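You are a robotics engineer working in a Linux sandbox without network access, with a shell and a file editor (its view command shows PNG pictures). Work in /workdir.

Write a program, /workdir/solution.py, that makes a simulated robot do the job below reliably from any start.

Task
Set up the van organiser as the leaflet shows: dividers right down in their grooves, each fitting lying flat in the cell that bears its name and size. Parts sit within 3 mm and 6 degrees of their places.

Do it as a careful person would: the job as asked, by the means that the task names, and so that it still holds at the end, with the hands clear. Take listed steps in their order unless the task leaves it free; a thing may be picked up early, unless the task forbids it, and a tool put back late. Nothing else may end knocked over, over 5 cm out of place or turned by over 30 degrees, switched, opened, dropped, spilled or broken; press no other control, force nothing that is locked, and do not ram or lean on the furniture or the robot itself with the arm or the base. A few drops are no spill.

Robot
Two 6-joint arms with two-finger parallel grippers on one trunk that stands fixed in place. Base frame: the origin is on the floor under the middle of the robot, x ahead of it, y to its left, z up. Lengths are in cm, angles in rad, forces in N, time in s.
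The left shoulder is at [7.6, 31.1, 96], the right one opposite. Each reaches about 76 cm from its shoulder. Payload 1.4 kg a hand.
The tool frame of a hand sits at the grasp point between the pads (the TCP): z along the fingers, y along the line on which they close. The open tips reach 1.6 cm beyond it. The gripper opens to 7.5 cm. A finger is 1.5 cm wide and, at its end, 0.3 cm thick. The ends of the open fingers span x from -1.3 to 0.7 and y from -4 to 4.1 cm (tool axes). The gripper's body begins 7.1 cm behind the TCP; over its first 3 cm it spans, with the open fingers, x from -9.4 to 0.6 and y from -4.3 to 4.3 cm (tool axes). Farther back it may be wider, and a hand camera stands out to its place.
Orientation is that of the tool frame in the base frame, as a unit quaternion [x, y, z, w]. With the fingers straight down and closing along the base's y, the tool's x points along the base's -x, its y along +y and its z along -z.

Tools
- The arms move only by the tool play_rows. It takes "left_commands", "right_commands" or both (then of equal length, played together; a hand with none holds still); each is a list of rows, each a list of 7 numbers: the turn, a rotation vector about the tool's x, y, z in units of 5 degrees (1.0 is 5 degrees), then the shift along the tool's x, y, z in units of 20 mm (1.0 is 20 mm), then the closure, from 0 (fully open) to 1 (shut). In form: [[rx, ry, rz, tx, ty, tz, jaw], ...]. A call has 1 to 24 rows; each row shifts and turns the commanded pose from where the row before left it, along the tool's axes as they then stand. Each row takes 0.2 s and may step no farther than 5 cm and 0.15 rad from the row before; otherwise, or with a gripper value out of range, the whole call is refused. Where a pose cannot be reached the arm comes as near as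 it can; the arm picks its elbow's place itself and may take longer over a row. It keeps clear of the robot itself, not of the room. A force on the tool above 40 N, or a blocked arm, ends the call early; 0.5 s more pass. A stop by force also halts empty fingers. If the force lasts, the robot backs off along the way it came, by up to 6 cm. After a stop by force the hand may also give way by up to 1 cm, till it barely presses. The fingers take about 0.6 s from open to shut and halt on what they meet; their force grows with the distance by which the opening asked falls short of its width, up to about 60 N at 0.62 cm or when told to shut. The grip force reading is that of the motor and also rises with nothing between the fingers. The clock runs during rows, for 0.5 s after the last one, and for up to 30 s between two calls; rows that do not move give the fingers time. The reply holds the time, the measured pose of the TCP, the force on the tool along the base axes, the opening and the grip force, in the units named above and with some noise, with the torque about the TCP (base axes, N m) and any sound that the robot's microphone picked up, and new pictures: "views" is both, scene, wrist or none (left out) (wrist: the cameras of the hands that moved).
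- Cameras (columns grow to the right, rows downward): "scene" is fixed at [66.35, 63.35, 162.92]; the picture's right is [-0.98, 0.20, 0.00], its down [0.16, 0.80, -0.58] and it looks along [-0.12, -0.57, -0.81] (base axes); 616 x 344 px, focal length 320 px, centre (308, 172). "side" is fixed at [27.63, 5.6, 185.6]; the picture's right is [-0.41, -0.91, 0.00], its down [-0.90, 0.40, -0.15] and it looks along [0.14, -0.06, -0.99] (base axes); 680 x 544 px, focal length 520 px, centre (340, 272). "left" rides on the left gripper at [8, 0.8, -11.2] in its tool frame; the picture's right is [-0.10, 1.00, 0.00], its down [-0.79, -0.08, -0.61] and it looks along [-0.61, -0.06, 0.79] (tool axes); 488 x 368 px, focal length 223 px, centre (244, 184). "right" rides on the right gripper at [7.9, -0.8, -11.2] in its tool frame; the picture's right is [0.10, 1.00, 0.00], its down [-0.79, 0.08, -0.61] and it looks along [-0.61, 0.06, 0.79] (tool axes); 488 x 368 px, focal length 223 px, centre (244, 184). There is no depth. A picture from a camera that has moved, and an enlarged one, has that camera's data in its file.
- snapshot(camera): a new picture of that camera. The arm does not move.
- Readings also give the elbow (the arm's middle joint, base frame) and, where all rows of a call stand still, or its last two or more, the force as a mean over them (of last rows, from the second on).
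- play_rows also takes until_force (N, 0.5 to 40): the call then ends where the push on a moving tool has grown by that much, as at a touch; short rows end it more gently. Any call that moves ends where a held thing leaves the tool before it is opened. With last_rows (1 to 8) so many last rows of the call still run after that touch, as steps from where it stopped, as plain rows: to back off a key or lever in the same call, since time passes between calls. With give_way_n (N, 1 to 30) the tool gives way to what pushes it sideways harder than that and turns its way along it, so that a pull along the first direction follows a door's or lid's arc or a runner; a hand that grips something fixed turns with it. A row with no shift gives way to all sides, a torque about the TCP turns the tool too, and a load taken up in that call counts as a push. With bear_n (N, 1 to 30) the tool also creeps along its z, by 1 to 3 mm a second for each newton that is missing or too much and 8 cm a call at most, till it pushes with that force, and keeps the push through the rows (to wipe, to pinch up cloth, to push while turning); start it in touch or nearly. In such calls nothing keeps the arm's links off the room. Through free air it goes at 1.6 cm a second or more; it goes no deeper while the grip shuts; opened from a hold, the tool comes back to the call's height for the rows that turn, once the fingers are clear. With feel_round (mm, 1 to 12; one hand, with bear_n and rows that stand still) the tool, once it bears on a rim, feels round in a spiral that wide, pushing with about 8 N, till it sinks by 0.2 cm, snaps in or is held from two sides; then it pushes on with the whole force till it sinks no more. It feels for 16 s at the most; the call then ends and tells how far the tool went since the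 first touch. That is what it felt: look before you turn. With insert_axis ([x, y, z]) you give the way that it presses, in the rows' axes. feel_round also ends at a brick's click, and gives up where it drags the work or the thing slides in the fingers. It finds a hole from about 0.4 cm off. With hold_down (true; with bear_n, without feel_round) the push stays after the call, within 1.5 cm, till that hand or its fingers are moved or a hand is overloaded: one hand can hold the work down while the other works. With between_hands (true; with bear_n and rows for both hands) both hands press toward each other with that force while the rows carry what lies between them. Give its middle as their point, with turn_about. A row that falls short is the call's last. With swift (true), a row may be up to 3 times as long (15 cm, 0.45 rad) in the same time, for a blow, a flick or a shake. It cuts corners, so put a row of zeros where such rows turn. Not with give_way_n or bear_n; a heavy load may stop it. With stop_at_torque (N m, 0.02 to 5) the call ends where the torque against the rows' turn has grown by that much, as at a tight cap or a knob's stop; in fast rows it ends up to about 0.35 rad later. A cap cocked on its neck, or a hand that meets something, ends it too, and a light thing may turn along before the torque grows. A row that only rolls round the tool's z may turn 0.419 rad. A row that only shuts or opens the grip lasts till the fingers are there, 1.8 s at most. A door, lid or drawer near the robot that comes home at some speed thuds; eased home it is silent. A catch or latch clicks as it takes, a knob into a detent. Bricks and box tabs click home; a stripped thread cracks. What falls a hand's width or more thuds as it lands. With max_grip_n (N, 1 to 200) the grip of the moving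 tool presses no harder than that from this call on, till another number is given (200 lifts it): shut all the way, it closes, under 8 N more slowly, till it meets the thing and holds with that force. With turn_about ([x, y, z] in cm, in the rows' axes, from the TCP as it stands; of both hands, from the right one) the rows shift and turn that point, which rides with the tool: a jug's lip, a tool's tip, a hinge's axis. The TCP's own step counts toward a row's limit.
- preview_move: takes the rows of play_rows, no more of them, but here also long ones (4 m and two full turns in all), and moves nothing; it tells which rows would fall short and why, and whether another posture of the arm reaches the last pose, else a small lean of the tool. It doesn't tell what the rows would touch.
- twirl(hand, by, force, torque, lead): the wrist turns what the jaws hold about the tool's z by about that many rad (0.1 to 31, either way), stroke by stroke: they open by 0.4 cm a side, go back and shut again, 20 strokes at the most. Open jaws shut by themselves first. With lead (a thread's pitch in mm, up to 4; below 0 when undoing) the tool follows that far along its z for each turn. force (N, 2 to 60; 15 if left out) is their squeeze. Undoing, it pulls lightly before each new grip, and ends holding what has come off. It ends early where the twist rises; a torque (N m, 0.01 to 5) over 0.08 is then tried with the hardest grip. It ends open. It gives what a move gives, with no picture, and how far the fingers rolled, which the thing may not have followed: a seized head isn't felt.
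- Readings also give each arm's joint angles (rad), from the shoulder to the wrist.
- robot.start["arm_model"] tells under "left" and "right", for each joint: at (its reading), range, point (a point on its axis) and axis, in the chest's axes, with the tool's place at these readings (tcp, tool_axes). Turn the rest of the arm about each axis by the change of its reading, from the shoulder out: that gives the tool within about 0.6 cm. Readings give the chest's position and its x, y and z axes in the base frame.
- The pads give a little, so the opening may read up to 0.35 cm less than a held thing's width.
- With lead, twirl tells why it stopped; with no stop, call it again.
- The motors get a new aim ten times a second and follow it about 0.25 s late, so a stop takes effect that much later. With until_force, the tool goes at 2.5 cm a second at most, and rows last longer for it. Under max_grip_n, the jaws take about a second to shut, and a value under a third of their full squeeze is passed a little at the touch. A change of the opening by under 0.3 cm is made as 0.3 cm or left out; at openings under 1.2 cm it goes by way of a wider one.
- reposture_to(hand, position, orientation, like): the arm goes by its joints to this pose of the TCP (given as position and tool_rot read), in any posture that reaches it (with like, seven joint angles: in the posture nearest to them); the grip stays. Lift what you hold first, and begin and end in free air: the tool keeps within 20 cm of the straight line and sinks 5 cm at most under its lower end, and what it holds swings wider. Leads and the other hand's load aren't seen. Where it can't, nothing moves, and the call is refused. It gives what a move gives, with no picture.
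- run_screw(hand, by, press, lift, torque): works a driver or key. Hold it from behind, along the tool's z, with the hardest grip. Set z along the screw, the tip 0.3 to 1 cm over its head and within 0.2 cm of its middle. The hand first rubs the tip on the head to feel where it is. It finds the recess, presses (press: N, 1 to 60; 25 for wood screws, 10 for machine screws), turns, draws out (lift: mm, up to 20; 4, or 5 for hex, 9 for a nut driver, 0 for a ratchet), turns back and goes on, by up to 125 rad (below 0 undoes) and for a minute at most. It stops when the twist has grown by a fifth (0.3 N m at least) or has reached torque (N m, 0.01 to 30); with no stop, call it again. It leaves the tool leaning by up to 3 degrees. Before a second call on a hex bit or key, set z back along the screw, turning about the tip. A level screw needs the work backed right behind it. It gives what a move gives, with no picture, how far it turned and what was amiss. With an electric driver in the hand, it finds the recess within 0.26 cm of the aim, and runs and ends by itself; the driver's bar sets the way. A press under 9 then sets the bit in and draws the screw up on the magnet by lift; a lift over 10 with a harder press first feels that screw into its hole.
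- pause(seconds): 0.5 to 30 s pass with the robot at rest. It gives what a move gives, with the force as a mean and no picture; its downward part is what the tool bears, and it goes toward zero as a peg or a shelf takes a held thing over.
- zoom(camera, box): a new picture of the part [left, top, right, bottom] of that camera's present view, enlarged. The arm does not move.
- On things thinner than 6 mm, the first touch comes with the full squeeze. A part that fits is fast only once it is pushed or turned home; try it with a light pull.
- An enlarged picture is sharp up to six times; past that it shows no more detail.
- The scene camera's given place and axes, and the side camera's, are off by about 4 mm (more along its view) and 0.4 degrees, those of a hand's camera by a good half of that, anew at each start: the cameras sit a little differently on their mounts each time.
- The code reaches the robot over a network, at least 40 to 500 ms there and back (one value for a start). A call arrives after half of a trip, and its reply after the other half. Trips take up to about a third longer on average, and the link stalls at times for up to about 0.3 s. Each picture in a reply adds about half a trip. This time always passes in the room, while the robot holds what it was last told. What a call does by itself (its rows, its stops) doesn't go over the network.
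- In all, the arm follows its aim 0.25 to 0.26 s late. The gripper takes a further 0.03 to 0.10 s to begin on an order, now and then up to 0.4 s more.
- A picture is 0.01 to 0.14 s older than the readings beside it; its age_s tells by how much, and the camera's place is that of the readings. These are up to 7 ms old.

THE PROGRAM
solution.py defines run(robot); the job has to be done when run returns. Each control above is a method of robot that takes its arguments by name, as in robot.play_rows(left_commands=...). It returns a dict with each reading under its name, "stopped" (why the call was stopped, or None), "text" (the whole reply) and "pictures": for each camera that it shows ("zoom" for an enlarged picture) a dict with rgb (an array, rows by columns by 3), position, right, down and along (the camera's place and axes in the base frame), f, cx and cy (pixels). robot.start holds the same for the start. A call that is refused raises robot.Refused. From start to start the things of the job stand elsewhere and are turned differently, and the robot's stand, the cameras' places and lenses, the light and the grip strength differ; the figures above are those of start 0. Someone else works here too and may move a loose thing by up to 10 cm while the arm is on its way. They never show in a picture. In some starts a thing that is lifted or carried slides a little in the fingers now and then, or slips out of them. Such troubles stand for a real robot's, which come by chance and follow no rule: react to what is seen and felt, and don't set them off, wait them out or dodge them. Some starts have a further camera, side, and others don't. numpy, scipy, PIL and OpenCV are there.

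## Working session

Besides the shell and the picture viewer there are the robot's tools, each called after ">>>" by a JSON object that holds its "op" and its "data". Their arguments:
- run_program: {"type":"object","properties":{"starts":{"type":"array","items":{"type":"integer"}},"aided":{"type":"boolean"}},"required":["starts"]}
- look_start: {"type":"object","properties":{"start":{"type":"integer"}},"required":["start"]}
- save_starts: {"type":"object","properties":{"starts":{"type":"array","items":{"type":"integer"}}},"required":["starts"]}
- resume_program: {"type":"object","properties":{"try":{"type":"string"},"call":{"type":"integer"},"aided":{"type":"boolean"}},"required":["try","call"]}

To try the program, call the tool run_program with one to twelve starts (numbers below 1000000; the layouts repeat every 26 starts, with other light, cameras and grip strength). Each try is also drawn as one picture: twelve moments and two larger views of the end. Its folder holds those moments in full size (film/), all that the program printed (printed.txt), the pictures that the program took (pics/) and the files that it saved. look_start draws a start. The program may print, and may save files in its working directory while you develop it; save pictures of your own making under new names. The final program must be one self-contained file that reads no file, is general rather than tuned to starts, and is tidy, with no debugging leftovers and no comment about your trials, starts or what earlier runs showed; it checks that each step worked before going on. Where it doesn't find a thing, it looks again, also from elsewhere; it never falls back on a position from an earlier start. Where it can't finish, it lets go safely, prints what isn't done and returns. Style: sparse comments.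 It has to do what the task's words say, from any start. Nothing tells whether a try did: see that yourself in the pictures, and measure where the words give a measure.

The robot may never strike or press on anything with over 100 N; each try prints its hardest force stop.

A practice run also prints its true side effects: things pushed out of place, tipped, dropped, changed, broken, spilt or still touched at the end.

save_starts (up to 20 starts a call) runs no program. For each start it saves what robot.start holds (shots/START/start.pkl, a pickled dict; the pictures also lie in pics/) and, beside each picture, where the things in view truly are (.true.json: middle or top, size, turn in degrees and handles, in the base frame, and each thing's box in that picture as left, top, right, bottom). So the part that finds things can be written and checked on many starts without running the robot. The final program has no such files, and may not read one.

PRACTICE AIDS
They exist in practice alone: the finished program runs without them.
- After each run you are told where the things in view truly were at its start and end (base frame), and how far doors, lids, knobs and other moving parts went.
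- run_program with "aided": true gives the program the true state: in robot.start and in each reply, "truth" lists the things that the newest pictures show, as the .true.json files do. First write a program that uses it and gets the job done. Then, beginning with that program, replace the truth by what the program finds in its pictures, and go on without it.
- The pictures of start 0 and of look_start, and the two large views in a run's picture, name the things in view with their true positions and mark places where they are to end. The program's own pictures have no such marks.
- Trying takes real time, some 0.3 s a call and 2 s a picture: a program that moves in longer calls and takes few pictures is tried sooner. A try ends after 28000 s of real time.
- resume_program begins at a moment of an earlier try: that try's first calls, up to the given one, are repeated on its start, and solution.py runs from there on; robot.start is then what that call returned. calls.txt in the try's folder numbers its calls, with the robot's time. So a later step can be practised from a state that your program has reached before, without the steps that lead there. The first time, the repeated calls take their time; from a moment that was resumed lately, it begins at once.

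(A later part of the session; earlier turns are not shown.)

>>> {"op": "run_program", "data": {"starts": [221,247,231,213,215,224,230,208,211,212,229,232], "aided": true}}

```text
start 221: the program ran to its end; ended at 1928 s after 1042 calls; force stops 0; side effects: none; picture: runs/041_start221/film.png
truly, at the start (base frame, cm): large cross middle [44.8, -23.5, 74.5], turned -83.0 degrees; yellow divider middle [47.8, 42.0, 75.0], turned -90.0 degrees; large tee middle [56.7, -37.5, 74.5], turned -39.0 degrees; yellow divider middle [47.8, 38.6, 75.0], turned -90.0 degrees; large elbow middle [66.6, 28.4, 74.5], turned 66.0 degrees; yellow divider middle [47.8, 35.2, 75.0], turned -90.0 degrees; large coupling middle [43.8, -31.1, 74.5], turned 6.0 degrees; small coupling middle [62.0, 34.3, 74.2], turned -180.0 degrees; yellow divider middle [47.8, 31.8, 75.0], turned -90.0 degrees; small elbow middle [74.4, -34.5, 73.0], turned -120.0 degrees; yellow divider middle [47.8, 28.4, 75.0], turned -90.0 degrees; small tee middle [65.8, -34.5, 74.2], turned -82.0 degrees; yellow divider middle [47.8, 25.0, 75.0], turned -90.0 degrees; small cross middle [55.3, -23.5, 74.2], turned -85.0 degrees; blue thermometer middle [64.8, 52.4, 74.3], turned -90.0 degrees; red thermometer middle [64.8, 59.6, 74.3], turned -90.0 degrees
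truly, at the end (base frame, cm): large cross middle [61.0, 13.8, 74.9], turned 1.0 degrees; yellow divider middle [51.0, 13.7, 75.4], turned -89.0 degrees; large tee middle [61.1, 3.2, 74.9], turned -90.0 degrees; yellow divider middle [51.1, 4.7, 75.4], turned -90.0 degrees; large elbow middle [61.2, -5.8, 74.9], turned -89.0 degrees; yellow divider middle [51.1, -4.3, 75.4], turned -90.0 degrees; large coupling middle [61.4, -13.2, 74.9], turned 1.0 degrees; small coupling middle [51.1, 16.7, 74.6], turned -179.0 degrees; yellow divider middle [61.2, 7.8, 75.4], turned -90.0 degrees; small elbow middle [51.2, 9.3, 74.6], turned -91.0 degrees; yellow divider middle [61.2, -1.3, 75.4], turned -90.0 degrees; small tee middle [51.2, 0.2, 74.6], turned -90.0 degrees; yellow divider middle [61.3, -10.2, 75.4], turned -90.0 degrees; small cross middle [51.3, -10.3, 74.6], turned -90.0 degrees
All dividers and fittings are in place.

start 247: the program ran to its end; ended at 1925 s after 1061 calls; force stops 0; side effects: none; picture: runs/041_start247/film.png
truly, at the start (base frame, cm): large cross middle [44.8, -23.5, 74.5], turned -83.0 degrees; yellow divider middle [47.8, 42.0, 75.0], turned -90.0 degrees; large tee middle [56.7, -37.5, 74.5], turned -39.0 degrees; yellow divider middle [47.8, 38.6, 75.0], turned -90.0 degrees; large elbow middle [66.6, 28.4, 74.5], turned 66.0 degrees; yellow divider middle [47.8, 35.2, 75.0], turned -90.0 degrees; large coupling middle [43.8, -31.1, 74.5], turned 6.0 degrees; small coupling middle [62.0, 34.3, 74.2], turned -180.0 degrees; yellow divider middle [47.8, 31.8, 75.0], turned -90.0 degrees; small elbow middle [74.4, -34.5, 73.0], turned -120.0 degrees; yellow divider middle [47.8, 28.4, 75.0], turned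 -90.0 degrees; small tee middle [65.8, -34.5, 74.2], turned -82.0 degrees; yellow divider middle [47.8, 25.0, 75.0], turned -90.0 degrees; small cross middle [55.3, -23.5, 74.2], turned -85.0 degrees
truly, at the end (base frame, cm): large cross middle [61.1, 13.7, 74.9], turned 0.0 degrees; yellow divider middle [50.9, 13.7, 75.4], turned -90.0 degrees; large tee middle [61.2, 3.3, 74.9], turned -89.0 degrees; yellow divider middle [51.0, 4.7, 75.4], turned -90.0 degrees; large elbow middle [61.1, -5.9, 74.9], turned -89.0 degrees; yellow divider middle [51.0, -4.3, 75.4], turned -90.0 degrees; large coupling middle [61.2, -13.3, 74.9], turned 0.0 degrees; small coupling middle [51.0, 16.7, 74.6], turned 180.0 degrees; yellow divider middle [61.1, 7.7, 75.4], turned -90.0 degrees; small elbow middle [50.9, 9.3, 74.6], turned -90.0 degrees; yellow divider middle [61.1, -1.3, 75.4], turned -90.0 degrees; small tee middle [51.0, 0.1, 74.6], turned -90.0 degrees; yellow divider middle [61.2, -10.3, 75.4], turned -90.0 degrees; small cross middle [51.1, -10.3, 74.6], turned -90.0 degrees
All dividers and fittings are in place.

start 231: the program ran to its end; ended at 2278 s after 1106 calls; force stops 0; side effects: none; picture: runs/041_start231/film.png
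truly, at the start (base frame, cm): large cross middle [40.3, -40.3, 74.5], turned -76.0 degrees; yellow divider middle [47.8, 27.0, 75.0], turned -90.0 degrees; large tee middle [53.4, -54.2, 74.5], turned -68.0 degrees; yellow divider middle [47.8, 23.6, 75.0], turned -90.0 degrees; large elbow middle [70.8, 21.0, 74.5], turned 111.0 degrees; yellow divider middle [47.8, 20.2, 75.0], turned -90.0 degrees; large coupling middle [45.1, -55.0, 74.5], turned 145.0 degrees; small coupling middle [62.4, 15.3, 74.2], turned -152.0 degrees; yellow divider middle [47.8, 16.8, 75.0], turned -90.0 degrees; small elbow middle [74.3, -43.7, 73.0], turned 155.0 degrees; yellow divider middle [47.8, 13.4, 75.0], turned -90.0 degrees; small tee middle [64.2, -41.1, 74.2], turned 90.0 degrees; yellow divider middle [47.8, 10.0, 75.0], turned -90.0 degrees; small cross middle [55.3, -38.5, 74.2], turned -85.0 degrees; van organiser middle [56.3, -13.0, 75.2], turned -90.0 degrees; organiser kit board middle [55.3, -13.0, 73.2], turned -90.0 degrees
truly, at the end (base frame, cm): large cross middle [60.9, -1.1, 74.9], turned 0.0 degrees; yellow divider middle [50.9, -1.1, 75.4], turned -90.0 degrees; large tee middle [61.1, -11.6, 74.9], turned -90.0 degrees; yellow divider middle [50.9, -10.1, 75.4], turned -90.0 degrees; large elbow middle [61.1, -20.5, 74.9], turned -90.0 degrees; yellow divider middle [51.0, -19.1, 75.4], turned -90.0 degrees; large coupling middle [61.2, -28.1, 74.9], turned 179.0 degrees; small coupling middle [51.0, 1.9, 74.6], turned -180.0 degrees; yellow divider middle [61.1, -7.0, 75.4], turned -90.0 degrees; small elbow middle [51.1, -5.6, 74.6], turned -89.0 degrees; yellow divider middle [61.1, -16.0, 75.4], turned -90.0 degrees; small tee middle [51.0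, -14.7, 74.6], turned -90.0 degrees; yellow divider middle [61.2, -25.0, 75.4], turned -90.0 degrees; small cross middle [51.1, -25.0, 74.6], turned -1.0 degrees
All dividers and fittings are in place.

start 213: the program ran to its end; ended at 2007 s after 1119 calls; force stops 0; side effects: none; picture: runs/041_start213/film.png
truly, at the start (base frame, cm): large cross middle [44.8, -23.5, 74.5], turned -83.0 degrees; yellow divider middle [47.8, 42.0, 75.0], turned -90.0 degrees; large tee middle [38.7, -11.8, 74.4], turned -134.0 degrees; yellow divider middle [47.8, 38.6, 75.0], turned -90.0 degrees; large elbow middle [61.0, 36.6, 74.5], turned 152.0 degrees; yellow divider middle [47.8, 35.2, 75.0], turned -90.0 degrees; large coupling middle [39.0, -34.6, 74.2], turned 1.0 degrees; small coupling middle [70.2, 36.6, 74.2], turned -46.0 degrees; yellow divider middle [47.8, 31.8, 75.0], turned -90.0 degrees; small elbow middle [73.9, -24.1, 73.0], turned -179.0 degrees; yellow divider middle [47.8, 28.4, 75.0], turned -90.0 degrees; small tee middle [70.3, -30.8, 74.2], turned -6.0 degrees; yellow divider middle [47.8, 25.0, 75.0], turned -90.0 degrees; small cross middle [55.3, -23.5, 74.2], turned -85.0 degrees; van organiser middle [56.3, 2.0, 75.2], turned -90.0 degrees; organiser kit board middle [55.3, 2.0, 73.2], turned -90.0 degrees
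truly, at the end (base frame, cm): large cross middle [61.1, 14.0, 74.9], turned -89.0 degrees; yellow divider middle [50.9, 13.9, 75.4], turned -89.0 degrees; large tee middle [61.1, 3.5, 74.9], turned -89.0 degrees; yellow divider middle [51.1, 4.9, 75.4], turned -89.0 degrees; large elbow middle [61.2, -5.5, 74.9], turned -89.0 degrees; yellow divider middle [51.2, -4.1, 75.4], turned -89.0 degrees; large coupling middle [61.3, -13.0, 74.9], turned 0.0 degrees; small coupling middle [51.0, 17.0, 74.6], turned -177.0 degrees; yellow divider middle [61.2, 8.0, 75.4], turned -89.0 degrees; small elbow middle [51.0, 9.3, 74.6], turned -89.0 degrees; yellow divider middle [61.3, -1.0, 75.4], turned -89.0 degrees; small tee middle [51.2, 0.3, 74.6], turned -90.0 degrees; yellow divider middle [61.3, -10.0, 75.4], turned -89.0 degrees; small cross middle [51.1, -10.0, 74.6], turned 0.0 degrees
All dividers and fittings are in place.

start 215: the program ran to its end; ended at 2286 s after 1160 calls; force stops 0; side effects: none; picture: runs/041_start215/film.png
truly, at the start (base frame, cm): large cross middle [38.9, -29.6, 74.2], turned 36.0 degrees; yellow divider middle [47.8, 42.0, 75.0], turned -90.0 degrees; large tee middle [40.2, -17.2, 74.5], turned 135.0 degrees; yellow divider middle [47.8, 38.6, 75.0], turned -90.0 degrees; large elbow middle [62.1, 33.8, 74.5], turned 122.0 degrees; yellow divider middle [47.8, 35.2, 75.0], turned -90.0 degrees; large coupling middle [40.8, -40.2, 74.5], turned -25.0 degrees; small coupling middle [74.8, 34.4, 73.0], turned 157.0 degrees; yellow divider middle [47.8, 31.8, 75.0], turned -90.0 degrees; small elbow middle [69.2, -23.5, 74.2], turned -103.0 degrees; yellow divider middle [47.8, 28.4, 75.0], turned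 -90.0 degrees; small tee middle [62.3, -32.8, 74.2], turned -11.0 degrees; yellow divider middle [47.8, 25.0, 75.0], turned -90.0 degrees; small cross middle [55.3, -23.5, 74.2], turned -85.0 degrees; blue thermometer middle [64.8, 52.4, 74.3], turned -90.0 degrees; van organiser middle [56.3, 2.0, 75.2], turned -90.0 degrees
truly, at the end (base frame, cm): large cross middle [60.9, 13.8, 74.9], turned 1.0 degrees; yellow divider middle [50.8, 13.6, 75.4], turned -89.0 degrees; large tee middle [61.1, 3.1, 74.9], turned -89.0 degrees; yellow divider middle [50.9, 4.6, 75.4], turned -89.0 degrees; large elbow middle [61.2, -6.0, 74.9], turned -90.0 degrees; yellow divider middle [51.0, -4.4, 75.4], turned -89.0 degrees; large coupling middle [61.3, -13.2, 74.9], turned 1.0 degrees; small coupling middle [50.9, 16.5, 74.6], turned -180.0 degrees; yellow divider middle [61.0, 7.7, 75.4], turned -89.0 degrees; small elbow middle [51.0, 9.2, 74.6], turned -90.0 degrees; yellow divider middle [61.2, -1.3, 75.4], turned -89.0 degrees; small tee middle [51.0, 0.0, 74.6], turned -89.0 degrees; yellow divider middle [61.3, -10.3, 75.4], turned -90.0 degrees; small cross middle [51.2, -10.3, 74.6], turned -89.0 degrees
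All dividers and fittings are in place.

start 224: the program ran to its end; ended at 1786 s after 963 calls; force stops 0; side effects: none; picture: runs/041_start224/film.png
truly, at the start (base frame, cm): large cross middle [36.6, -38.6, 74.5], turned -100.0 degrees; yellow divider middle [42.8, 27.0, 75.0], turned -90.0 degrees; large tee middle [53.9, -50.5, 74.5], turned -168.0 degrees; yellow divider middle [42.8, 23.6, 75.0], turned -90.0 degrees; large elbow middle [66.8, 12.4, 74.0], turned -145.0 degrees; yellow divider middle [42.8, 20.2, 75.0], turned -90.0 degrees; large coupling middle [38.4, -64.8, 73.3], turned -17.0 degrees; small coupling middle [70.5, 22.2, 73.0], turned -107.0 degrees; yellow divider middle [42.8, 16.8, 75.0], turned -90.0 degrees; small elbow middle [63.1, -36.0, 74.2], turned -38.0 degrees; yellow divider middle [42.8, 13.4, 75.0], turned -90.0 degrees; small tee middle [70.5, -49.3, 73.0], turned -121.0 degrees; yellow divider middle [42.8, 10.0, 75.0], turned -90.0 degrees; small cross middle [53.0, -38.8, 74.2], turned -79.0 degrees; blue thermometer middle [59.8, 37.4, 74.3], turned -90.0 degrees; red thermometer middle [59.8, 44.6, 74.3], turned -90.0 degrees
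truly, at the end (base frame, cm): large cross middle [56.4, -1.0, 74.9], turned 0.0 degrees; yellow divider middle [46.1, -0.9, 75.4], turned -90.0 degrees; large tee middle [56.1, -11.4, 74.9], turned -90.0 degrees; yellow divider middle [46.2, -9.9, 75.4], turned -90.0 degrees; large elbow middle [56.2, -20.4, 74.9], turned -88.0 degrees; yellow divider middle [46.2, -18.8, 75.4], turned -90.0 degrees; large coupling middle [56.3, -27.8, 74.9], turned 0.0 degrees; small coupling middle [46.1, 2.2, 74.6], turned 179.0 degrees; yellow divider middle [56.3, -6.9, 75.4], turned -90.0 degrees; small elbow middle [46.3, -5.4, 74.6], turned -90.0 degrees; yellow divider middle [56.2, -15.8, 75.4], turned -90.0 degrees; small tee middle [46.2, -14.3, 74.6], turned -89.0 degrees; yellow divider middle [56.3, -24.9, 75.4], turned -90.0 degrees; small cross middle [46.2, -24.9, 74.6], turned 0.0 degrees; blue valve cap middle [58.3, 51.5, 73.5], turned -90.0 degrees
All dividers and fittings are in place.

start 230: the program ran to its end; ended at 1777 s after 1020 calls; force stops 0; side effects: none; picture: runs/041_start230/film.png
truly, at the start (base frame, cm): large cross middle [52.8, -37.1, 74.1], turned 172.0 degrees; yellow divider middle [47.8, 47.0, 75.0], turned -90.0 degrees; large tee middle [71.6, -37.8, 73.3], turned -170.0 degrees; yellow divider middle [47.8, 43.6, 75.0], turned -90.0 degrees; large elbow middle [69.9, 41.7, 74.5], turned -140.0 degrees; yellow divider middle [47.8, 40.2, 75.0], turned -90.0 degrees; large coupling middle [40.6, -15.0, 74.5], turned -11.0 degrees; small coupling middle [63.2, 30.7, 74.2], turned -107.0 degrees; yellow divider middle [47.8, 36.8, 75.0], turned -90.0 degrees; small elbow middle [63.6, -18.5,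 74.2], turned -174.0 degrees; yellow divider middle [47.8, 33.4, 75.0], turned -90.0 degrees; small tee middle [75.6, -25.3, 73.0], turned -149.0 degrees; yellow divider middle [47.8, 30.0, 75.0], turned -90.0 degrees; small cross middle [50.7, -20.3, 74.2], turned 72.0 degrees; blue thermometer middle [64.8, 57.4, 74.3], turned -90.0 degrees; red thermometer middle [64.8, 64.6, 74.3], turned -90.0 degrees
truly, at the end (base frame, cm): large cross middle [60.9, 19.0, 74.9], turned -90.0 degrees; yellow divider middle [50.9, 19.0, 75.4], turned -90.0 degrees; large tee middle [60.8, 8.4, 74.9], turned -90.0 degrees; yellow divider middle [50.8, 10.0, 75.4], turned -90.0 degrees; large elbow middle [61.0, -0.7, 74.9], turned -90.0 degrees; yellow divider middle [50.8, 1.0, 75.4], turned -90.0 degrees; large coupling middle [61.0, -7.9, 74.9], turned 0.0 degrees; small coupling middle [50.8, 21.8, 74.6], turned 180.0 degrees; yellow divider middle [60.9, 13.0, 75.4], turned -90.0 degrees; small elbow middle [50.9, 14.4, 74.6], turned -92.0 degrees; yellow divider middle [60.9, 4.0, 75.4], turned -90.0 degrees; small tee middle [50.8, 5.4, 74.6], turned -90.0 degrees; yellow divider middle [61.0, -5.0, 75.4], turned -90.0 degrees; small cross middle [50.9, -5.0, 74.6], turned 90.0 degrees
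All dividers and fittings are in place.

start 208: the program ran to its end; ended at 88 s after 29 calls; force stops 0; side effects: none; picture: runs/041_start208/film.png
truly, at the start (base frame, cm): large cross middle [44.8, -18.5, 74.5], turned -83.0 degrees; yellow divider middle [47.8, 47.0, 75.0], turned -90.0 degrees; large tee middle [37.6, -6.0, 73.9], turned 107.0 degrees; yellow divider middle [47.8, 43.6, 75.0], turned -90.0 degrees; large elbow middle [61.7, 40.8, 74.5], turned 61.0 degrees; yellow divider middle [47.8, 40.2, 75.0], turned -90.0 degrees; large coupling middle [43.1, -33.8, 74.5], turned 42.0 degrees; small coupling middle [71.7, 39.0, 73.9], turned 28.0 degrees; yellow divider middle [47.8, 36.8, 75.0], turned -90.0 degrees; small elbow middle [64.7, -16.6, 74.2], turned -55.0 degrees; yellow divider middle [47.8, 33.4, 75.0], turned -90.0 degrees; small tee middle [69.7, -27.6, 74.2], turned 65.0 degrees; yellow divider middle [47.8, 30.0, 75.0], turned -90.0 degrees; small cross middle [55.3, -18.5, 74.2], turned -85.0 degrees; van organiser middle [56.3, 7.0, 75.2], turned -90.0 degrees; organiser kit board middle [55.3, 7.0, 73.2], turned -90.0 degrees
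truly, at the end (base frame, cm): large cross middle [44.8, -18.5, 74.5], turned -83.0 degrees; yellow divider middle [47.8, 47.0, 75.0], turned -90.0 degrees; large tee middle [37.6, -6.0, 73.9], turned 107.0 degrees; yellow divider middle [47.8, 43.6, 75.0], turned -90.0 degrees; large elbow middle [61.7, 40.8, 74.5], turned 61.0 degrees; yellow divider middle [47.8, 40.2, 75.0], turned -90.0 degrees; large coupling middle [43.1, -33.8, 74.5], turned 42.0 degrees; small coupling middle [71.7, 39.0, 73.9], turned 28.0 degrees; yellow divider middle [47.8, 36.8, 75.0], turned -90.0 degrees; small elbow middle [64.7, -16.6, 74.2], turned -55.0 degrees; yellow divider middle [47.8, 33.4, 75.0], turned -90.0 degrees; small tee middle [69.7, -27.6, 74.2], turned 65.0 degrees; yellow divider middle [47.8, 30.0, 75.0], turned -90.0 degrees; small cross middle [55.3, -18.5, 74.2], turned -85.0 degrees
Stopped: the tray was not found.
Not in place: divider, divider, divider, divider, divider, divider, cross 22, tee 22, elbow 22, coupling 22, cross 15, tee 15, elbow 15, coupling 15

start 211: the program ran to its end; ended at 2046 s after 1015 calls; force stops 0; side effects: none; picture: runs/041_start211/film.png
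truly, at the start (base frame, cm): large cross middle [38.4, -38.1, 74.5], turned -66.0 degrees; yellow divider middle [42.8, 42.0, 75.0], turned -90.0 degrees; large tee middle [51.5, -33.4, 74.5], turned 67.0 degrees; yellow divider middle [42.8, 38.6, 75.0], turned -90.0 degrees; large elbow middle [64.3, 30.8, 74.5], turned 112.0 degrees; yellow divider middle [42.8, 35.2, 75.0], turned -90.0 degrees; large coupling middle [35.7, -10.1, 74.5], turned 140.0 degrees; small coupling middle [63.1, 23.9, 74.2], turned 173.0 degrees; yellow divider middle [42.8, 31.8, 75.0], turned -90.0 degrees; small elbow middle [68.6, -25.0, 73.1], turned -32.0 degrees; yellow divider middle [42.8, 28.4, 75.0], turned -90.0 degrees; small tee middle [65.8, -35.6, 74.2], turned 140.0 degrees; yellow divider middle [42.8, 25.0, 75.0], turned -90.0 degrees; small cross middle [39.3, -22.6, 74.2], turned 110.0 degrees; blue thermometer middle [59.8, 52.4, 74.3], turned -90.0 degrees; red thermometer middle [59.8, 59.6, 74.3], turned -90.0 degrees
truly, at the end (base frame, cm): large cross middle [56.2, 14.1, 74.9], turned -90.0 degrees; yellow divider middle [46.0, 14.0, 75.4], turned -90.0 degrees; large tee middle [56.1, 3.5, 74.9], turned -91.0 degrees; yellow divider middle [46.1, 5.0, 75.4], turned -90.0 degrees; large elbow middle [56.1, -5.5, 74.9], turned -90.0 degrees; yellow divider middle [46.0, -4.0, 75.4], turned -90.0 degrees; large coupling middle [56.2, -13.0, 74.9], turned -180.0 degrees; small coupling middle [46.2, 17.0, 74.6], turned 180.0 degrees; yellow divider middle [56.2, 8.0, 75.4], turned -90.0 degrees; small elbow middle [46.1, 9.4, 74.6], turned -91.0 degrees; yellow divider middle [56.1, -1.0, 75.4], turned -90.0 degrees; small tee middle [46.0, 0.4, 74.6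], turned -90.0 degrees; yellow divider middle [56.1, -10.0, 75.4], turned -90.0 degrees; small cross middle [46.1, -10.0, 74.6], turned 180.0 degrees; blue thermometer middle [59.8, 52.4, 74.3], turned -90.0 degrees
All dividers and fittings are in place.

start 212: the program ran to its end; ended at 2088 s after 1067 calls; force stops 0; side effects: none; picture: runs/041_start212/film.png
truly, at the start (base frame, cm): large cross middle [41.9, -33.0, 74.5], turned -25.0 degrees; yellow divider middle [47.8, 37.0, 75.0], turned -90.0 degrees; large tee middle [54.3, -43.5, 74.5], turned 79.0 degrees; yellow divider middle [47.8, 33.6, 75.0], turned -90.0 degrees; large elbow middle [68.2, 23.8, 74.5], turned 106.0 degrees; yellow divider middle [47.8, 30.2, 75.0], turned -90.0 degrees; large coupling middle [46.5, -43.9, 74.5], turned -80.0 degrees; small coupling middle [65.9, 29.9, 74.2], turned 35.0 degrees; yellow divider middle [47.8, 26.8, 75.0], turned -90.0 degrees; small elbow middle [72.6, -37.7, 73.7], turned -6.0 degrees; yellow divider middle [47.8, 23.4, 75.0], turned -90.0 degrees; small tee middle [65.8, -39.5, 74.2], turned -82.0 degrees; yellow divider middle [47.8, 20.0, 75.0], turned -90.0 degrees; small cross middle [38.3, -12.2, 73.8], turned 136.0 degrees; van organiser middle [56.3, -3.0, 75.2], turned -90.0 degrees; organiser kit board middle [55.3, -3.0, 73.2], turned -90.0 degrees
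truly, at the end (base frame, cm): large cross middle [61.2, 9.0, 74.9], turned -90.0 degrees; yellow divider middle [51.2, 8.9, 75.4], turned -90.0 degrees; large tee middle [61.3, -1.6, 74.9], turned -91.0 degrees; yellow divider middle [51.2, -0.1, 75.4], turned -90.0 degrees; large elbow middle [61.3, -10.5, 74.9], turned -89.0 degrees; yellow divider middle [51.2, -9.1, 75.4], turned -90.0 degrees; large coupling middle [61.3, -18.1, 74.9], turned 0.0 degrees; small coupling middle [51.2, 11.9, 74.6], turned -2.0 degrees; yellow divider middle [61.3, 3.0, 75.4], turned -90.0 degrees; small elbow middle [51.0, 4.3, 74.6], turned -90.0 degrees; yellow divider middle [61.3, -6.0, 75.4], turned -90.0 degrees; small tee middle [51.1, -4.6, 74.6], turned -90.0 degrees; yellow divider middle [61.3, -15.0, 75.4], turned -90.0 degrees; small cross middle [51.3, -15.0, 74.6], turned 0.0 degrees
All dividers and fittings are in place.

start 229: the program ran to its end; ended at 1790 s after 1048 calls; force stops 0; side effects: none; picture: runs/041_start229/film.png
truly, at the start (base frame, cm): large cross middle [39.5, -14.2, 74.5], turned 3.0 degrees; yellow divider middle [47.8, 42.0, 75.0], turned -90.0 degrees; large tee middle [52.8, -37.5, 74.5], turned 112.0 degrees; yellow divider middle [47.8, 38.6, 75.0], turned -90.0 degrees; large elbow middle [68.2, 27.6, 74.5], turned 111.0 degrees; yellow divider middle [47.8, 35.2, 75.0], turned -90.0 degrees; large coupling middle [43.5, -25.4, 74.5], turned 175.0 degrees; small coupling middle [60.5, 40.3, 74.2], turned -85.0 degrees; yellow divider middle [47.8, 31.8, 75.0], turned -90.0 degrees; small elbow middle [74.7, -28.2, 73.0], turned -34.0 degrees; yellow divider middle [47.8, 28.4, 75.0], turned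 -90.0 degrees; small tee middle [65.8, -34.5, 74.2], turned -82.0 degrees; yellow divider middle [47.8, 25.0, 75.0], turned -90.0 degrees; small cross middle [55.3, -23.5, 74.2], turned -85.0 degrees; blue thermometer middle [64.8, 52.4, 74.3], turned -90.0 degrees; red thermometer middle [64.8, 59.6, 74.3], turned -90.0 degrees
truly, at the end (base frame, cm): large cross middle [61.5, 13.7, 74.9], turned 1.0 degrees; yellow divider middle [51.5, 13.8, 75.4], turned -90.0 degrees; large tee middle [61.6, 3.2, 74.9], turned -90.0 degrees; yellow divider middle [51.3, 4.8, 75.4], turned -90.0 degrees; large elbow middle [61.5, -5.8, 74.9], turned -90.0 degrees; yellow divider middle [51.4, -4.2, 75.4], turned -90.0 degrees; large coupling middle [61.5, -13.1, 74.9], turned -180.0 degrees; small coupling middle [51.4, 16.8, 74.6], turned 180.0 degrees; yellow divider middle [61.5, 7.8, 75.4], turned -90.0 degrees; small elbow middle [51.5, 9.3, 74.6], turned -90.0 degrees; yellow divider middle [61.4, -1.2, 75.4], turned -90.0 degrees; small tee middle [51.5, 0.3, 74.6], turned -90.0 degrees; yellow divider middle [61.5, -10.2, 75.4], turned -90.0 degrees; small cross middle [51.4, -10.2, 74.6], turned -1.0 degrees
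All dividers and fittings are in place.

start 232: the program ran to its end; ended at 1739 s after 990 calls; force stops 0; side effects: none; picture: runs/041_start232/film.png
truly, at the start (base frame, cm): large cross middle [38.4, -14.0, 74.1], turned -7.0 degrees; yellow divider middle [47.8, 32.0, 75.0], turned -90.0 degrees; large tee middle [54.1, -51.8, 73.8], turned -113.0 degrees; yellow divider middle [47.8, 28.6, 75.0], turned -90.0 degrees; large elbow middle [66.9, 16.8, 74.5], turned -60.0 degrees; yellow divider middle [47.8, 25.2, 75.0], turned -90.0 degrees; large coupling middle [39.6, -42.2, 74.5], turned 94.0 degrees; small coupling middle [75.1, 20.2, 73.0], turned -20.0 degrees; yellow divider middle [47.8, 21.8, 75.0], turned -90.0 degrees; small elbow middle [75.0, -40.5, 73.0], turned 179.0 degrees; yellow divider middle [47.8, 18.4, 75.0], turned -90.0 degrees; small tee middle [66.2, -37.6, 74.2], turned -1.0 degrees; yellow divider middle [47.8, 15.0, 75.0], turned -90.0 degrees; small cross middle [54.7, -36.5, 74.2], turned -19.0 degrees; blue thermometer middle [64.8, 42.4, 74.3], turned -90.0 degrees; red thermometer middle [64.8, 49.6, 74.3], turned -90.0 degrees
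truly, at the end (base frame, cm): large cross middle [61.0, 4.0, 74.9], turned 0.0 degrees; yellow divider middle [51.0, 4.0, 75.4], turned -90.0 degrees; large tee middle [61.1, -6.5, 74.9], turned -89.0 degrees; yellow divider middle [51.0, -5.0, 75.4], turned -90.0 degrees; large elbow middle [61.3, -15.4, 74.9], turned -89.0 degrees; yellow divider middle [51.1, -14.0, 75.4], turned -90.0 degrees; large coupling middle [61.2, -22.8, 74.9], turned -180.0 degrees; small coupling middle [51.0, 6.9, 74.6], turned 0.0 degrees; yellow divider middle [61.2, -2.0, 75.4], turned -90.0 degrees; small elbow middle [51.1, -0.7, 74.6], turned -89.0 degrees; yellow divider middle [61.2, -10.9, 75.4], turned -90.0 degrees; small tee middle [51.0, -9.5, 74.6], turned -90.0 degrees; yellow divider middle [61.2, -19.9, 75.4], turned -90.0 degrees; small cross middle [51.2, -19.9, 74.6], turned 1.0 degrees
All dividers and fittings are in place.
```

```bash
cd /workdir; cat runs/041_start208/log.txt; ls runs/041_start208/pics; for r in runs/041_*; do echo == $r; grep -n "TROUBLE\|MOVED\|LOST\|FIND\|MISSING\|REFUS\|SHOVED\|TIGHT\|CRASH\|^MET" $r/log.txt | cut -c1-170; done
```

```text
origin [56.3  7.  73.2] [ 10.  -53.5  73.2]
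      look right no tray [  1 394   1 504] 
      look right no tray [  1 375   2 475] 
      look right no tray [  0 343   0 456] 
      look right no tray [  0 298   0 397] 
      look right no tray [  1 268   1 364] 
      look right no tray [  1 276   3 378] 
      look right no tray [  0 367   0 485] 
      look right no tray [  6 389   6 542] 
      look right no tray [  3 258   3 378] 
      look right no tray [  1 389   1 510] 
CRASH Traceback (most recent call last):
  File "/workdir/src/h_job.py", line 347, in run
    job.work()
    ~~~~~~~~^^
  File "/workdir/src/h_job.py", line 325, in work
    self.survey()
    ~~~~~~~~~~~^^
  File "/workdir/src/g_look.py", line 180, in survey
    self.calibrate(arm)
    ~~~~~~~~~~~~~~^^^^^
  File "/workdir/src/g_look.py", line 168, in calibrate
    raise Hopeless('the tray was not found')
a_base.Hopeless: the tray was not found

000_left.json
000_left.png
000_right.json
000_right.png
000_scene.json
000_scene.png
000_side.json
000_side.png
008_right.json
008_right.png
011_right.json
011_right.png
014_right.json
014_right.png
018_right.json
018_right.png
021_right.json
021_right.png
024_right.json
024_right.png
027_right.json
027_right.png
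030_right.json
030_right.png
033_right.json
033_right.png
037_right.json
037_right.png
== runs/041_start208
12:CRASH Traceback (most recent call last):
== runs/041_start211
230:TROUBLE cross 22 the arm was stopped
== runs/041_start212
317:TROUBLE placing tee 22 the tee 22 has slid in the fingers
422:TROUBLE placing tee 15 the tee 15 has slid in the fingers
== runs/041_start213
346:TROUBLE placing elbow 22 the elbow 22 has slid in the fingers
473:TROUBLE placing elbow 15 the elbow 15 has slid in the fingers
476:TROUBLE placing elbow 15 the elbow 15 has slid in the fingers
== runs/041_start215
118:TROUBLE placing divider the divider is not in its groove
335:MOVED large elbow [-11.3 -25.5   1.3] -> [ -8.4 -30.7   1.3] 0 20.0
337:TROUBLE elbow 22 the elbow 22 has gone
== runs/041_start221
323:TROUBLE placing elbow 22 the elbow 22 has slid in the fingers
402:TROUBLE placing tee 15 the tee 15 has slid in the fingers
439:TROUBLE placing elbow 15 the elbow 15 has slid in the fingers
== runs/041_start224
206:TROUBLE placing divider the divider is not in its groove
299:TROUBLE elbow 22 the elbow 22 was missed
301:MOVED large elbow [15.5 25.4  0.8] -> [14.9 24.9  0.8] 20 -147.0
328:TROUBLE placing elbow 22 the elbow 22 has slid in the fingers
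392:TROUBLE placing tee 15 the tee 15 has slid in the fingers
== runs/041_start229
78:MOVED van organiser [-0.2 -0.1  2. ] -> [ 0.3 -0.2  2. ] 0 -90.0
147:TROUBLE placing divider the divider is not in its groove
222:TROUBLE placing divider the divider is not in its groove
333:TROUBLE placing elbow 22 the elbow 22 has slid in the fingers
442:TROUBLE placing elbow 15 the elbow 15 has slid in the fingers
== runs/041_start230
95:TROUBLE placing divider the divider is not in its groove
428:TROUBLE placing elbow 15 the elbow 15 has slid in the fingers
== runs/041_start231
43:MOVED small cross [ -1.  -25.5   1. ] -> [  0. -33.   1.] 0 -82.0
== runs/041_start232
== runs/041_start247
121:TROUBLE placing divider the divider is not in its groove
337:TROUBLE placing elbow 22 the elbow 22 has slid in the fingers
428:MET right [-1.23  0.37 -2.07  0.01  0.05 -0.  ] [-0.18  1.57  0.38  0.31  1.03 -0.37] [ 0.31 -1.27  8.11 -5.1   0.81  0.74] [0.6, -0.5, 4.5]
429:TROUBLE elbow 15 the hand met something
441:MET right [-1.56  0.1  -3.24  0.01  0.06 -0.  ] [-0.12  1.57  0.3   0.4   1.25 -0.32] [-0.34 -1.67  7.19 -2.62  1.05  0.5 ] [-6.9, 1.0, 3.8]
442:TROUBLE elbow 15 the hand met something
448:MOVED small elbow [ 18.1 -36.5  -0.2] -> [ 18.3 -36.2  -0.2] 0 -152.0
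```

```bash
cd /workdir && cat src/d_view.py
```

```text
from c_arm import *  #DEV

# ---------------------------------------------------------------- pictures

def sample(image, uv):
    """Interpolated values of an image at any array of pixel places."""
    places = (np.clip(uv, -9, 9000).reshape(-1, 2) - 0.5).astype(np.float32)
    padded = np.r_[places, np.zeros((1000 - len(places) % 1000, 2), np.float32)].reshape(-1, 1000, 2)
    values = cv2.remap(image, padded, None, cv2.INTER_LINEAR, borderMode=cv2.BORDER_REPLICATE)
    return values.reshape(-1, *image.shape[2:])[:len(places)].reshape(uv.shape[:-1] + image.shape[2:])


def paint(mask, uv, value=1):
    hull = cv2.convexHull(np.round(np.clip(uv - 0.5, -4000, 4000) * 8).astype(np.int32))
    cv2.fillConvexPoly(mask, hull, value, shift=3)


class View:
    """A picture, the pose of its camera and the pixels that the robot's own hand covers."""

    def __init__(self, picture, pose, mount=None, width=0.0, tray=np.eye(4)):
        self.rgb = picture['rgb'].astype(np.float32)
        self.f, self.centre = picture['f'], np.array([picture['cx'], picture['cy']])
        self.size = np.array(self.rgb.shape[1::-1])
        self.pose, self.mount, self.tray = pose, mount, tray
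        self.screens = []  # solids that are in the way in this view alone
        self.whole = None  # the view of which this is an enlarged part
        self.covered = np.zeros(self.rgb.shape[:2], np.float32)
        if mount is not None:
            for side in (1, -1):
                corners = finger_corners(width, side)
                for part in zip(corners, corners[1:]):
                    paint(self.covered, self.project(np.vstack(part), mount))
            body = np.array(list(itertools.product((-10, 1.6), (-5.5, 5.5), (-6.6, -9))))
            paint(self.covered, self.project(body, mount))
            self.covered[int(max(0, self.centre[1] + 0.42 * self.f)):] = 1
            grow = int(self.f * 0.015) * 2 + 1
            self.covered = cv2.dilate(self.covered, np.ones((grow, grow)))

    @property
    def eye(self):
        return self.pose[:3, 3]

    def project(self, points, pose=None):
        local = apply(inv(self.pose if pose is None else pose), points)
        return local[..., :2] / np.maximum(local[..., 2:], 0.5) * self.f + self.centre

    def shows(self, points, border=3):
        uv = self.project(points)
        inside = ((uv > border) & (uv < self.size - border)).all(-1) & ((points - self.eye) @ self.pose[:3, 2] > 2)
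        return inside & (sample(self.covered, uv) < 0.1)

    def rays(self):
        u, v = np.meshgrid(*[(np.arange(n) + 0.5 - c) / self.f for n, c in zip(self.size, self.centre)])
        return np.stack([u, v, 0 * u + 1], -1) @ self.pose[:3, :3].T

    def ground(self, z):
        """Where each pixel's ray meets the level z."""
        return self.eye[:2] + self.rays[..., :2] * (z - self.eye[2]) / np.minimum(self.rays[..., 2:], -1e-3)

    def tint(self):
        """Log of red and of blue over green."""
        level = np.log(cv2.GaussianBlur(self.rgb, (0, 0), max(0.6, self.f / 600)) + 2)
        return level[..., ::2] - level[..., 1:2]

    def grounds(self):
        """How far each pixel lies outside the wood, the table and the tray, and the first two's tints in this light."""
        top, foot, rim = self.ground(0), self.ground(TABLE[1, 2]), self.ground(RIM)
        outer = np.outer((-1, 1), (HALF_X, HALF_Y))
        tray = np.minimum(*[box_distance((xy - self.tray[:2, 3]) @ self.tray[:2, :2], outer) for xy in (top, rim)])
        board = np.minimum(box_distance(top, BOARD[:, :2]), box_distance(foot, BOARD[:, :2]))
        outside = np.maximum(board, -tray), np.maximum(-board, box_distance(foot, BENCH)), tray
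        few = np.s_[2::4, 2::4]
        tint, behind = self.tint[few], (foot[few][..., 0] > 16) & (np.abs(foot[few][..., 1]) < 36)
        zones = [(d[few] < -0.4) & (self.covered[few] < 0.1) for d in outside]
        usual = np.array([[0.16, -0.29], [-0.1, -0.14], [-0.19, 0.24]])
        pure = [tint[zone & ~behind & (norm(tint - c, axis=-1) < 0.16)] for zone, c in zip(zones, usual)]
        share = np.array([len(p) / behind.size for p in pure])
        found = np.array([np.median(p, 0) if len(p) else c for p, c in zip(pure, usual)])
        cast = (share * [1, 1, 0.2]) @ (found - usual) / (share @ [1, 1, 0.2] + 0.005)
        blur = 0.4 * self.f / max(self.eye[2], 5)
        tints = []
        for zone, c, near in zip(zones, np.where(share[:, None] > 0.04, found, usual + cast), (0.06, 0.045)):
            local = c
            for _ in range(4):
                w = np.float32(zone & (norm(tint - local, axis=-1) < near))[..., None]
                total = cv2.GaussianBlur(np.dstack([w * tint, w]), (0, 0), blur)
                wide = ((w * tint).sum((0, 1)) + 30 * c) / (w.sum() + 30)
                local = (total[..., :2] + 0.02 * wide) / (total[..., 2:] + 0.02)
            tints.append(cv2.resize(np.float32(local), tuple(map(int, self.size))))
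        return outside, tints

    def grey(self):
        """From 1 where a pixel is grey to -1 where it is the ground that should be there; 0 where that is unknown."""
        outside, (wood, green) = self.grounds
        any_wood = (self.whole or self).grounds[1][0].mean((0, 1))  # a steadier yardstick than the tray's sheeny blue
        unlike = [((self.tint - wood) @ [-0.4, 0.92] - 0.06) / 0.04,
                  ((self.tint - green) @ [0.93, 0.36] - 0.045) / 0.03,
                  ((self.tint - any_wood) @ [0.5, -0.87] + 0.38) / 0.06]
        grey = np.min([np.where(d < 0.5, u, 1) for d, u in zip(outside, unlike)], 0)
        yellower = np.where(outside[0] < 0.5, wood[..., 1], any_wood[1]) - self.tint[..., 1]
        grey = np.minimum(grey, (0.15 - yellower) / 0.05).clip(-1, 1)
        known = (box_distance(self.ground(TABLE[1, 2]), BENCH) < -0.3) & (self.covered < 0.1)
        return np.float32(grey * known)

    def yellow(self):
        """From 1 where a pixel has the dividers' colour to -1 where it hasn't; 0 where the hand covers it."""
        least = np.where(self.grounds[0][2] < -0.4, 0.5, 0.75)  # glare bleaches them, but in the tray there is no wood
        yellow = np.minimum(-least - self.tint[..., 1], self.tint[..., 0] - 0.05) / 0.1
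        return np.float32(yellow.clip(-1, 1) * (self.covered < 0.1))

    def blueness(self):
        rgb = cv2.GaussianBlur(self.rgb, (0, 0), 0.7)
        blue = rgb[..., 2] - rgb[..., 0] > 0.2 * rgb[..., 2] + 3
        return 2 * cv2.morphologyEx(blue.astype(np.float32), cv2.MORPH_CLOSE, np.ones((3, 3))) - 1


def hidden_by(solids, points, eye, margin=0.04):
    """Whether the box round any of the solids hides each point."""
    if not solids:
        return np.zeros(len(points), bool)
    back, half = inv(np.array([s.pose for s in solids])), np.array([s.half for s in solids])[:, None] + margin
    start = apply(back, points)
    way = apply(back, eye[None]) - start
    way = np.where(np.abs(way) < 1e-9, 1e-9, way)
    a, b = (-half - start) / way, (half - start) / way
    enter, leave = np.minimum(a, b).max(-1), np.maximum(a, b).min(-1)
    return ((leave > enter) & (leave > 0) & (enter < 1)).any(0)


def profiles(image, uv, normal, steps, length=1.5):
    """Pixel values along each normal, averaged along the edge."""
    along = normal[:, ::-1] * [1, -1]
    return sample(image, uv[:, None, None] + steps[:, None, None] * normal[:, None, None]
                  + np.linspace(-length, length, 4)[:, None] * along[:, None, None]).mean(2)


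def best_peak(response, gate, steps, reach):
    """The place and the strength of the best peak near the middle of each row."""
    inner = response[:, 1:-1]
    peaks = (inner >= response[:, :-2]) & (inner > response[:, 2:])
    score = np.where(peaks, gate[:, 1:-1], 0) * np.exp(-0.5 * (steps[1:-1] / reach) ** 2)
    i, k = np.arange(len(score)), score.argmax(1) + 1
    a, b, c = response[i, k - 1], response[i, k], response[i, k + 1]
    return steps[k] + (steps[1] - steps[0]) * np.clip((a - c) / (2 * (a - 2 * b + c) - 1e-9), -1, 1), score.max(1)


# ---------------------------------------------------------------- the tray in a picture

def tray_lines():
    """Points on the printed outlines (kind 0), the rim (1) and the foot (2), with direction and outward side."""
    rows = []

    def add(a, b, kind, out=(0, 0, 0)):
        a, b = np.array(a, float), np.array(b, float)
        count = int(norm(b - a) / (0.5 if kind else 0.35))
        rows.extend(np.r_[a + (b - a) * (i + 0.5) / count, unit(b - a), out, kind] for i in range(count))

    for row, (y, half), s in itertools.product((1, -1), CELLS.values(), (1, -1)):
        x, y, z = row * ROW, row * y, FLOOR + 0.02
        add((x + s * 3.974, y - half + 0.35, z), (x + s * 3.974, y + half - 0.35, z), 0)
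        add((x - 3.62, y + s * half, z), (x + 3.62, y + s * half, z), 0)
    for s, (z, kind) in itertools.product((1, -1), ((RIM - 0.015, 1), (0.04, 2))):
        add((s * HALF_X, -HALF_Y, z), (s * HALF_X, HALF_Y, z), kind, (s, 0, 0))
        add((-HALF_X, s * HALF_Y, z), (HALF_X, s * HALF_Y, z), kind, (0, s, 0))
    rows = np.array(rows)
    return rows[:, :3], rows[:, 3:6], rows[:, 6:9], rows[:, 9]


TRAY_POINTS, TRAY_ALONG, TRAY_OUT, TRAY_KIND = tray_lines()


def tray_outline(eye):
    facing = dot(unit(eye - TRAY_POINTS), TRAY_OUT)
    return ((TRAY_KIND == 1) & (facing < -0.02)) | ((TRAY_KIND == 2) & (facing > 0.02))


def rough_tray(views, middle):
    """The pose of the best blue rectangle at the height of that point and within reach of it."""
    x, y = np.meshgrid(middle[0] + np.arange(-45, 45, 0.5), middle[1] + np.arange(-65, 65, 0.5), indexing='ij')
    points = np.stack([x, y, 0 * x + middle[2] + RIM / 2], -1)
    seen = [v.shows(points) * (1 if v.mount is None else 0.3) for v in views]
    blue = sum(w * sample(v.blueness(), v.project(points)) for v, w in zip(views, seen)) / (sum(seen) + 0.1)
    best = (-1, None)
    for yaw in rad(np.arange(-44, 45, 2)):
        u, v = np.meshgrid(*[np.arange(-28, 28.1, 0.5)] * 2, indexing='ij')
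        out = box_distance(np.stack([u, v], -1) @ rot(EZ * yaw)[:2, :2], np.outer((-1, 1), (HALF_X, HALF_Y)))
        kernel = np.where(out < 0, 1.0, -1.0 * (out < 5))
        match = cv2.filter2D(blue, -1, kernel / np.abs(kernel).sum(), borderType=cv2.BORDER_CONSTANT)
        i = np.unravel_index(match.argmax(), match.shape)
        if match[i] > best[0]:
            best = match[i], flat(x[i], y[i], middle[2], yaw)
    return best[1]


def search_tray(view, start, rng):
    """A pose of the camera, some centimetres and degrees from start, from which the tray's outline fits roughly."""
    blue = cv2.GaussianBlur(view.blueness() * (1 - view.covered), (0, 0), 2)
    blue[[0, -1]], blue[:, [0, -1]] = 0, 0
    edge = tray_outline(start[:3, 3])
    points = np.r_[(TRAY_POINTS - 0.7 * TRAY_OUT)[edge], (TRAY_POINTS + 0.7 * TRAY_OUT)[edge]]
    sign = np.repeat([1, -1], edge.sum())
    spread = np.r_[1.2, 1.2, 1.0, 0.07, 0.07, 0.07]
    mean, covariance = np.zeros(6), np.diag(spread ** 2)
    for _ in range(10):
        guesses = rng.multivariate_normal(mean, covariance, 1000)
        score = sample(blue, view.project(points, start @ twist(guesses))) @ sign
        elite = guesses[np.argsort(1.5 * dot(guesses, guesses / spread ** 2) - score)[:80]]
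        mean, covariance = elite.mean(0), np.cov(elite.T) * 1.4
    return start @ twist(mean)


class TrayFit(collections.namedtuple('TrayFit', 'pose covariance met printed all_met all_lines', defaults=(None, 0, 0, 0, 0))):
    """A pose of the camera, and how many points of the printed lines, and of all lines, were met and in view."""

    @property
    def score(self):
        return 3 * self.met - 2 * self.printed + 0.5 * (2 * self.all_met - self.all_lines)

    @property
    def good(self):
        return self.met > max(30, 0.68 * self.printed) and self.all_met > 0.65 * self.all_lines

    @property
    def firm(self):
        return self.met > max(90, 0.82 * self.printed)

    @property
    def missing(self):
        return self.all_lines > 100 and self.all_met < (0.55 if self.printed > 120 else 0.2) * self.all_lines


def fit_tray(view, start, solids):
    """Refines a pose of the camera on the tray's lines."""
    bright = view.rgb @ np.float32([0.7, 0.3, 0])
    warm = view.rgb @ np.float32([1, 0, -1])
    view.pose = start
    for reach in (7, 4, 2, 2):
        use = np.where(TRAY_KIND == 0, ~hidden_by(TRAY[:-1], TRAY_POINTS, view.eye, 0.15), tray_outline(view.eye))
        use &= view.shows(TRAY_POINTS, 4) & ~hidden_by(solids, TRAY_POINTS + 0.05 * EZ, view.eye, 0.15)
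        use &= unit(view.eye - TRAY_POINTS)[:, 2] > np.where(TRAY_KIND == 0, 0.42, 0.15)
        if use.sum() < 40:
            return TrayFit(start)
        points, printed = TRAY_POINTS[use], TRAY_KIND[use] == 0
        uv = view.project(points)
        normal = unit(view.project(points + 0.01 * TRAY_ALONG[use]) - uv)[:, ::-1] * [-1, 1]
        normal *= np.where(dot(view.project(points + 0.01 * TRAY_OUT[use]) - uv, normal) < 0, -1, 1)[:, None]
        w = int(max(3, round(0.24 * view.f / np.median(norm(points - view.eye, axis=1)))))
        steps = np.arange(-2 * reach - w - 1, 2 * reach + w + 2) * 0.5
        a = gaussian_filter1d(profiles(bright, uv, normal, steps), w / 3)
        b = gaussian_filter1d(profiles(warm, uv, normal, steps), 1.2)
        rise = b[:, w + 2:len(steps) - w + 2] - b[:, w - 2:len(steps) - w - 2]
        line = a[:, w:-w] - (a[:, :-2 * w] + a[:, 2 * w:]) / 2
        gate = a[:, w:-w] - np.maximum(a[:, :-2 * w], a[:, 2 * w:])
        shift, strength = best_peak(np.where(printed[:, None], line, rise), np.where(printed[:, None], gate, rise),
                                    steps[w:-w], reach)
        found = uv + shift[:, None] * normal
        for _ in range(4):
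            local = apply(inv(view.pose), points)
            miss = dot(found - view.project(points), normal)
            g = view.f / local[:, 2:] * np.c_[normal, -dot(normal, local[:, :2]) / local[:, 2]]
            J = np.c_[-g, np.cross(g, local)]
            weight = (strength > 8) * np.where(printed, 1, 0.5) / (1 + (miss / (0.2 * reach)) ** 2) ** 2
            H = J.T @ (J * weight[:, None]) + np.diag([1, 1, 1, 300, 300, 300])
            view.pose = view.pose @ twist(np.linalg.solve(H, J.T @ (weight * miss)))
    met = (strength > 8) & (np.abs(miss) < 0.5)
    covariance = 0.6 * np.linalg.inv(H) + np.diag([0.01] * 3 + [0.0005] * 3) ** 2
    return TrayFit(view.pose, covariance, met[printed].sum(), printed.sum(), met.sum(), len(met))


def best_tray_fit(view, solids, rng, search):
    """The printed lines come in pairs, so a fit that leaves many out is also tried one line further, and from afar."""
    guess = view.pose
    best = first = fit_tray(view, guess, solids)
    for shift in (1.47, -1.47, 0, 0, 0):
        doubtful = best.met < 0.88 * best.printed and best.printed > (30 if shift else 80)
        if doubtful or (not shift and not best.good and (search or first.missing)):
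            start = moved(first.pose, shift * EY) if shift else search_tray(view, guess, rng)
            fit = fit_tray(view, start, solids)
            if fit.good and (fit.score > best.score + 15 or not best.good) and (fit.firm or search or shift):
                best = fit
    return best
```

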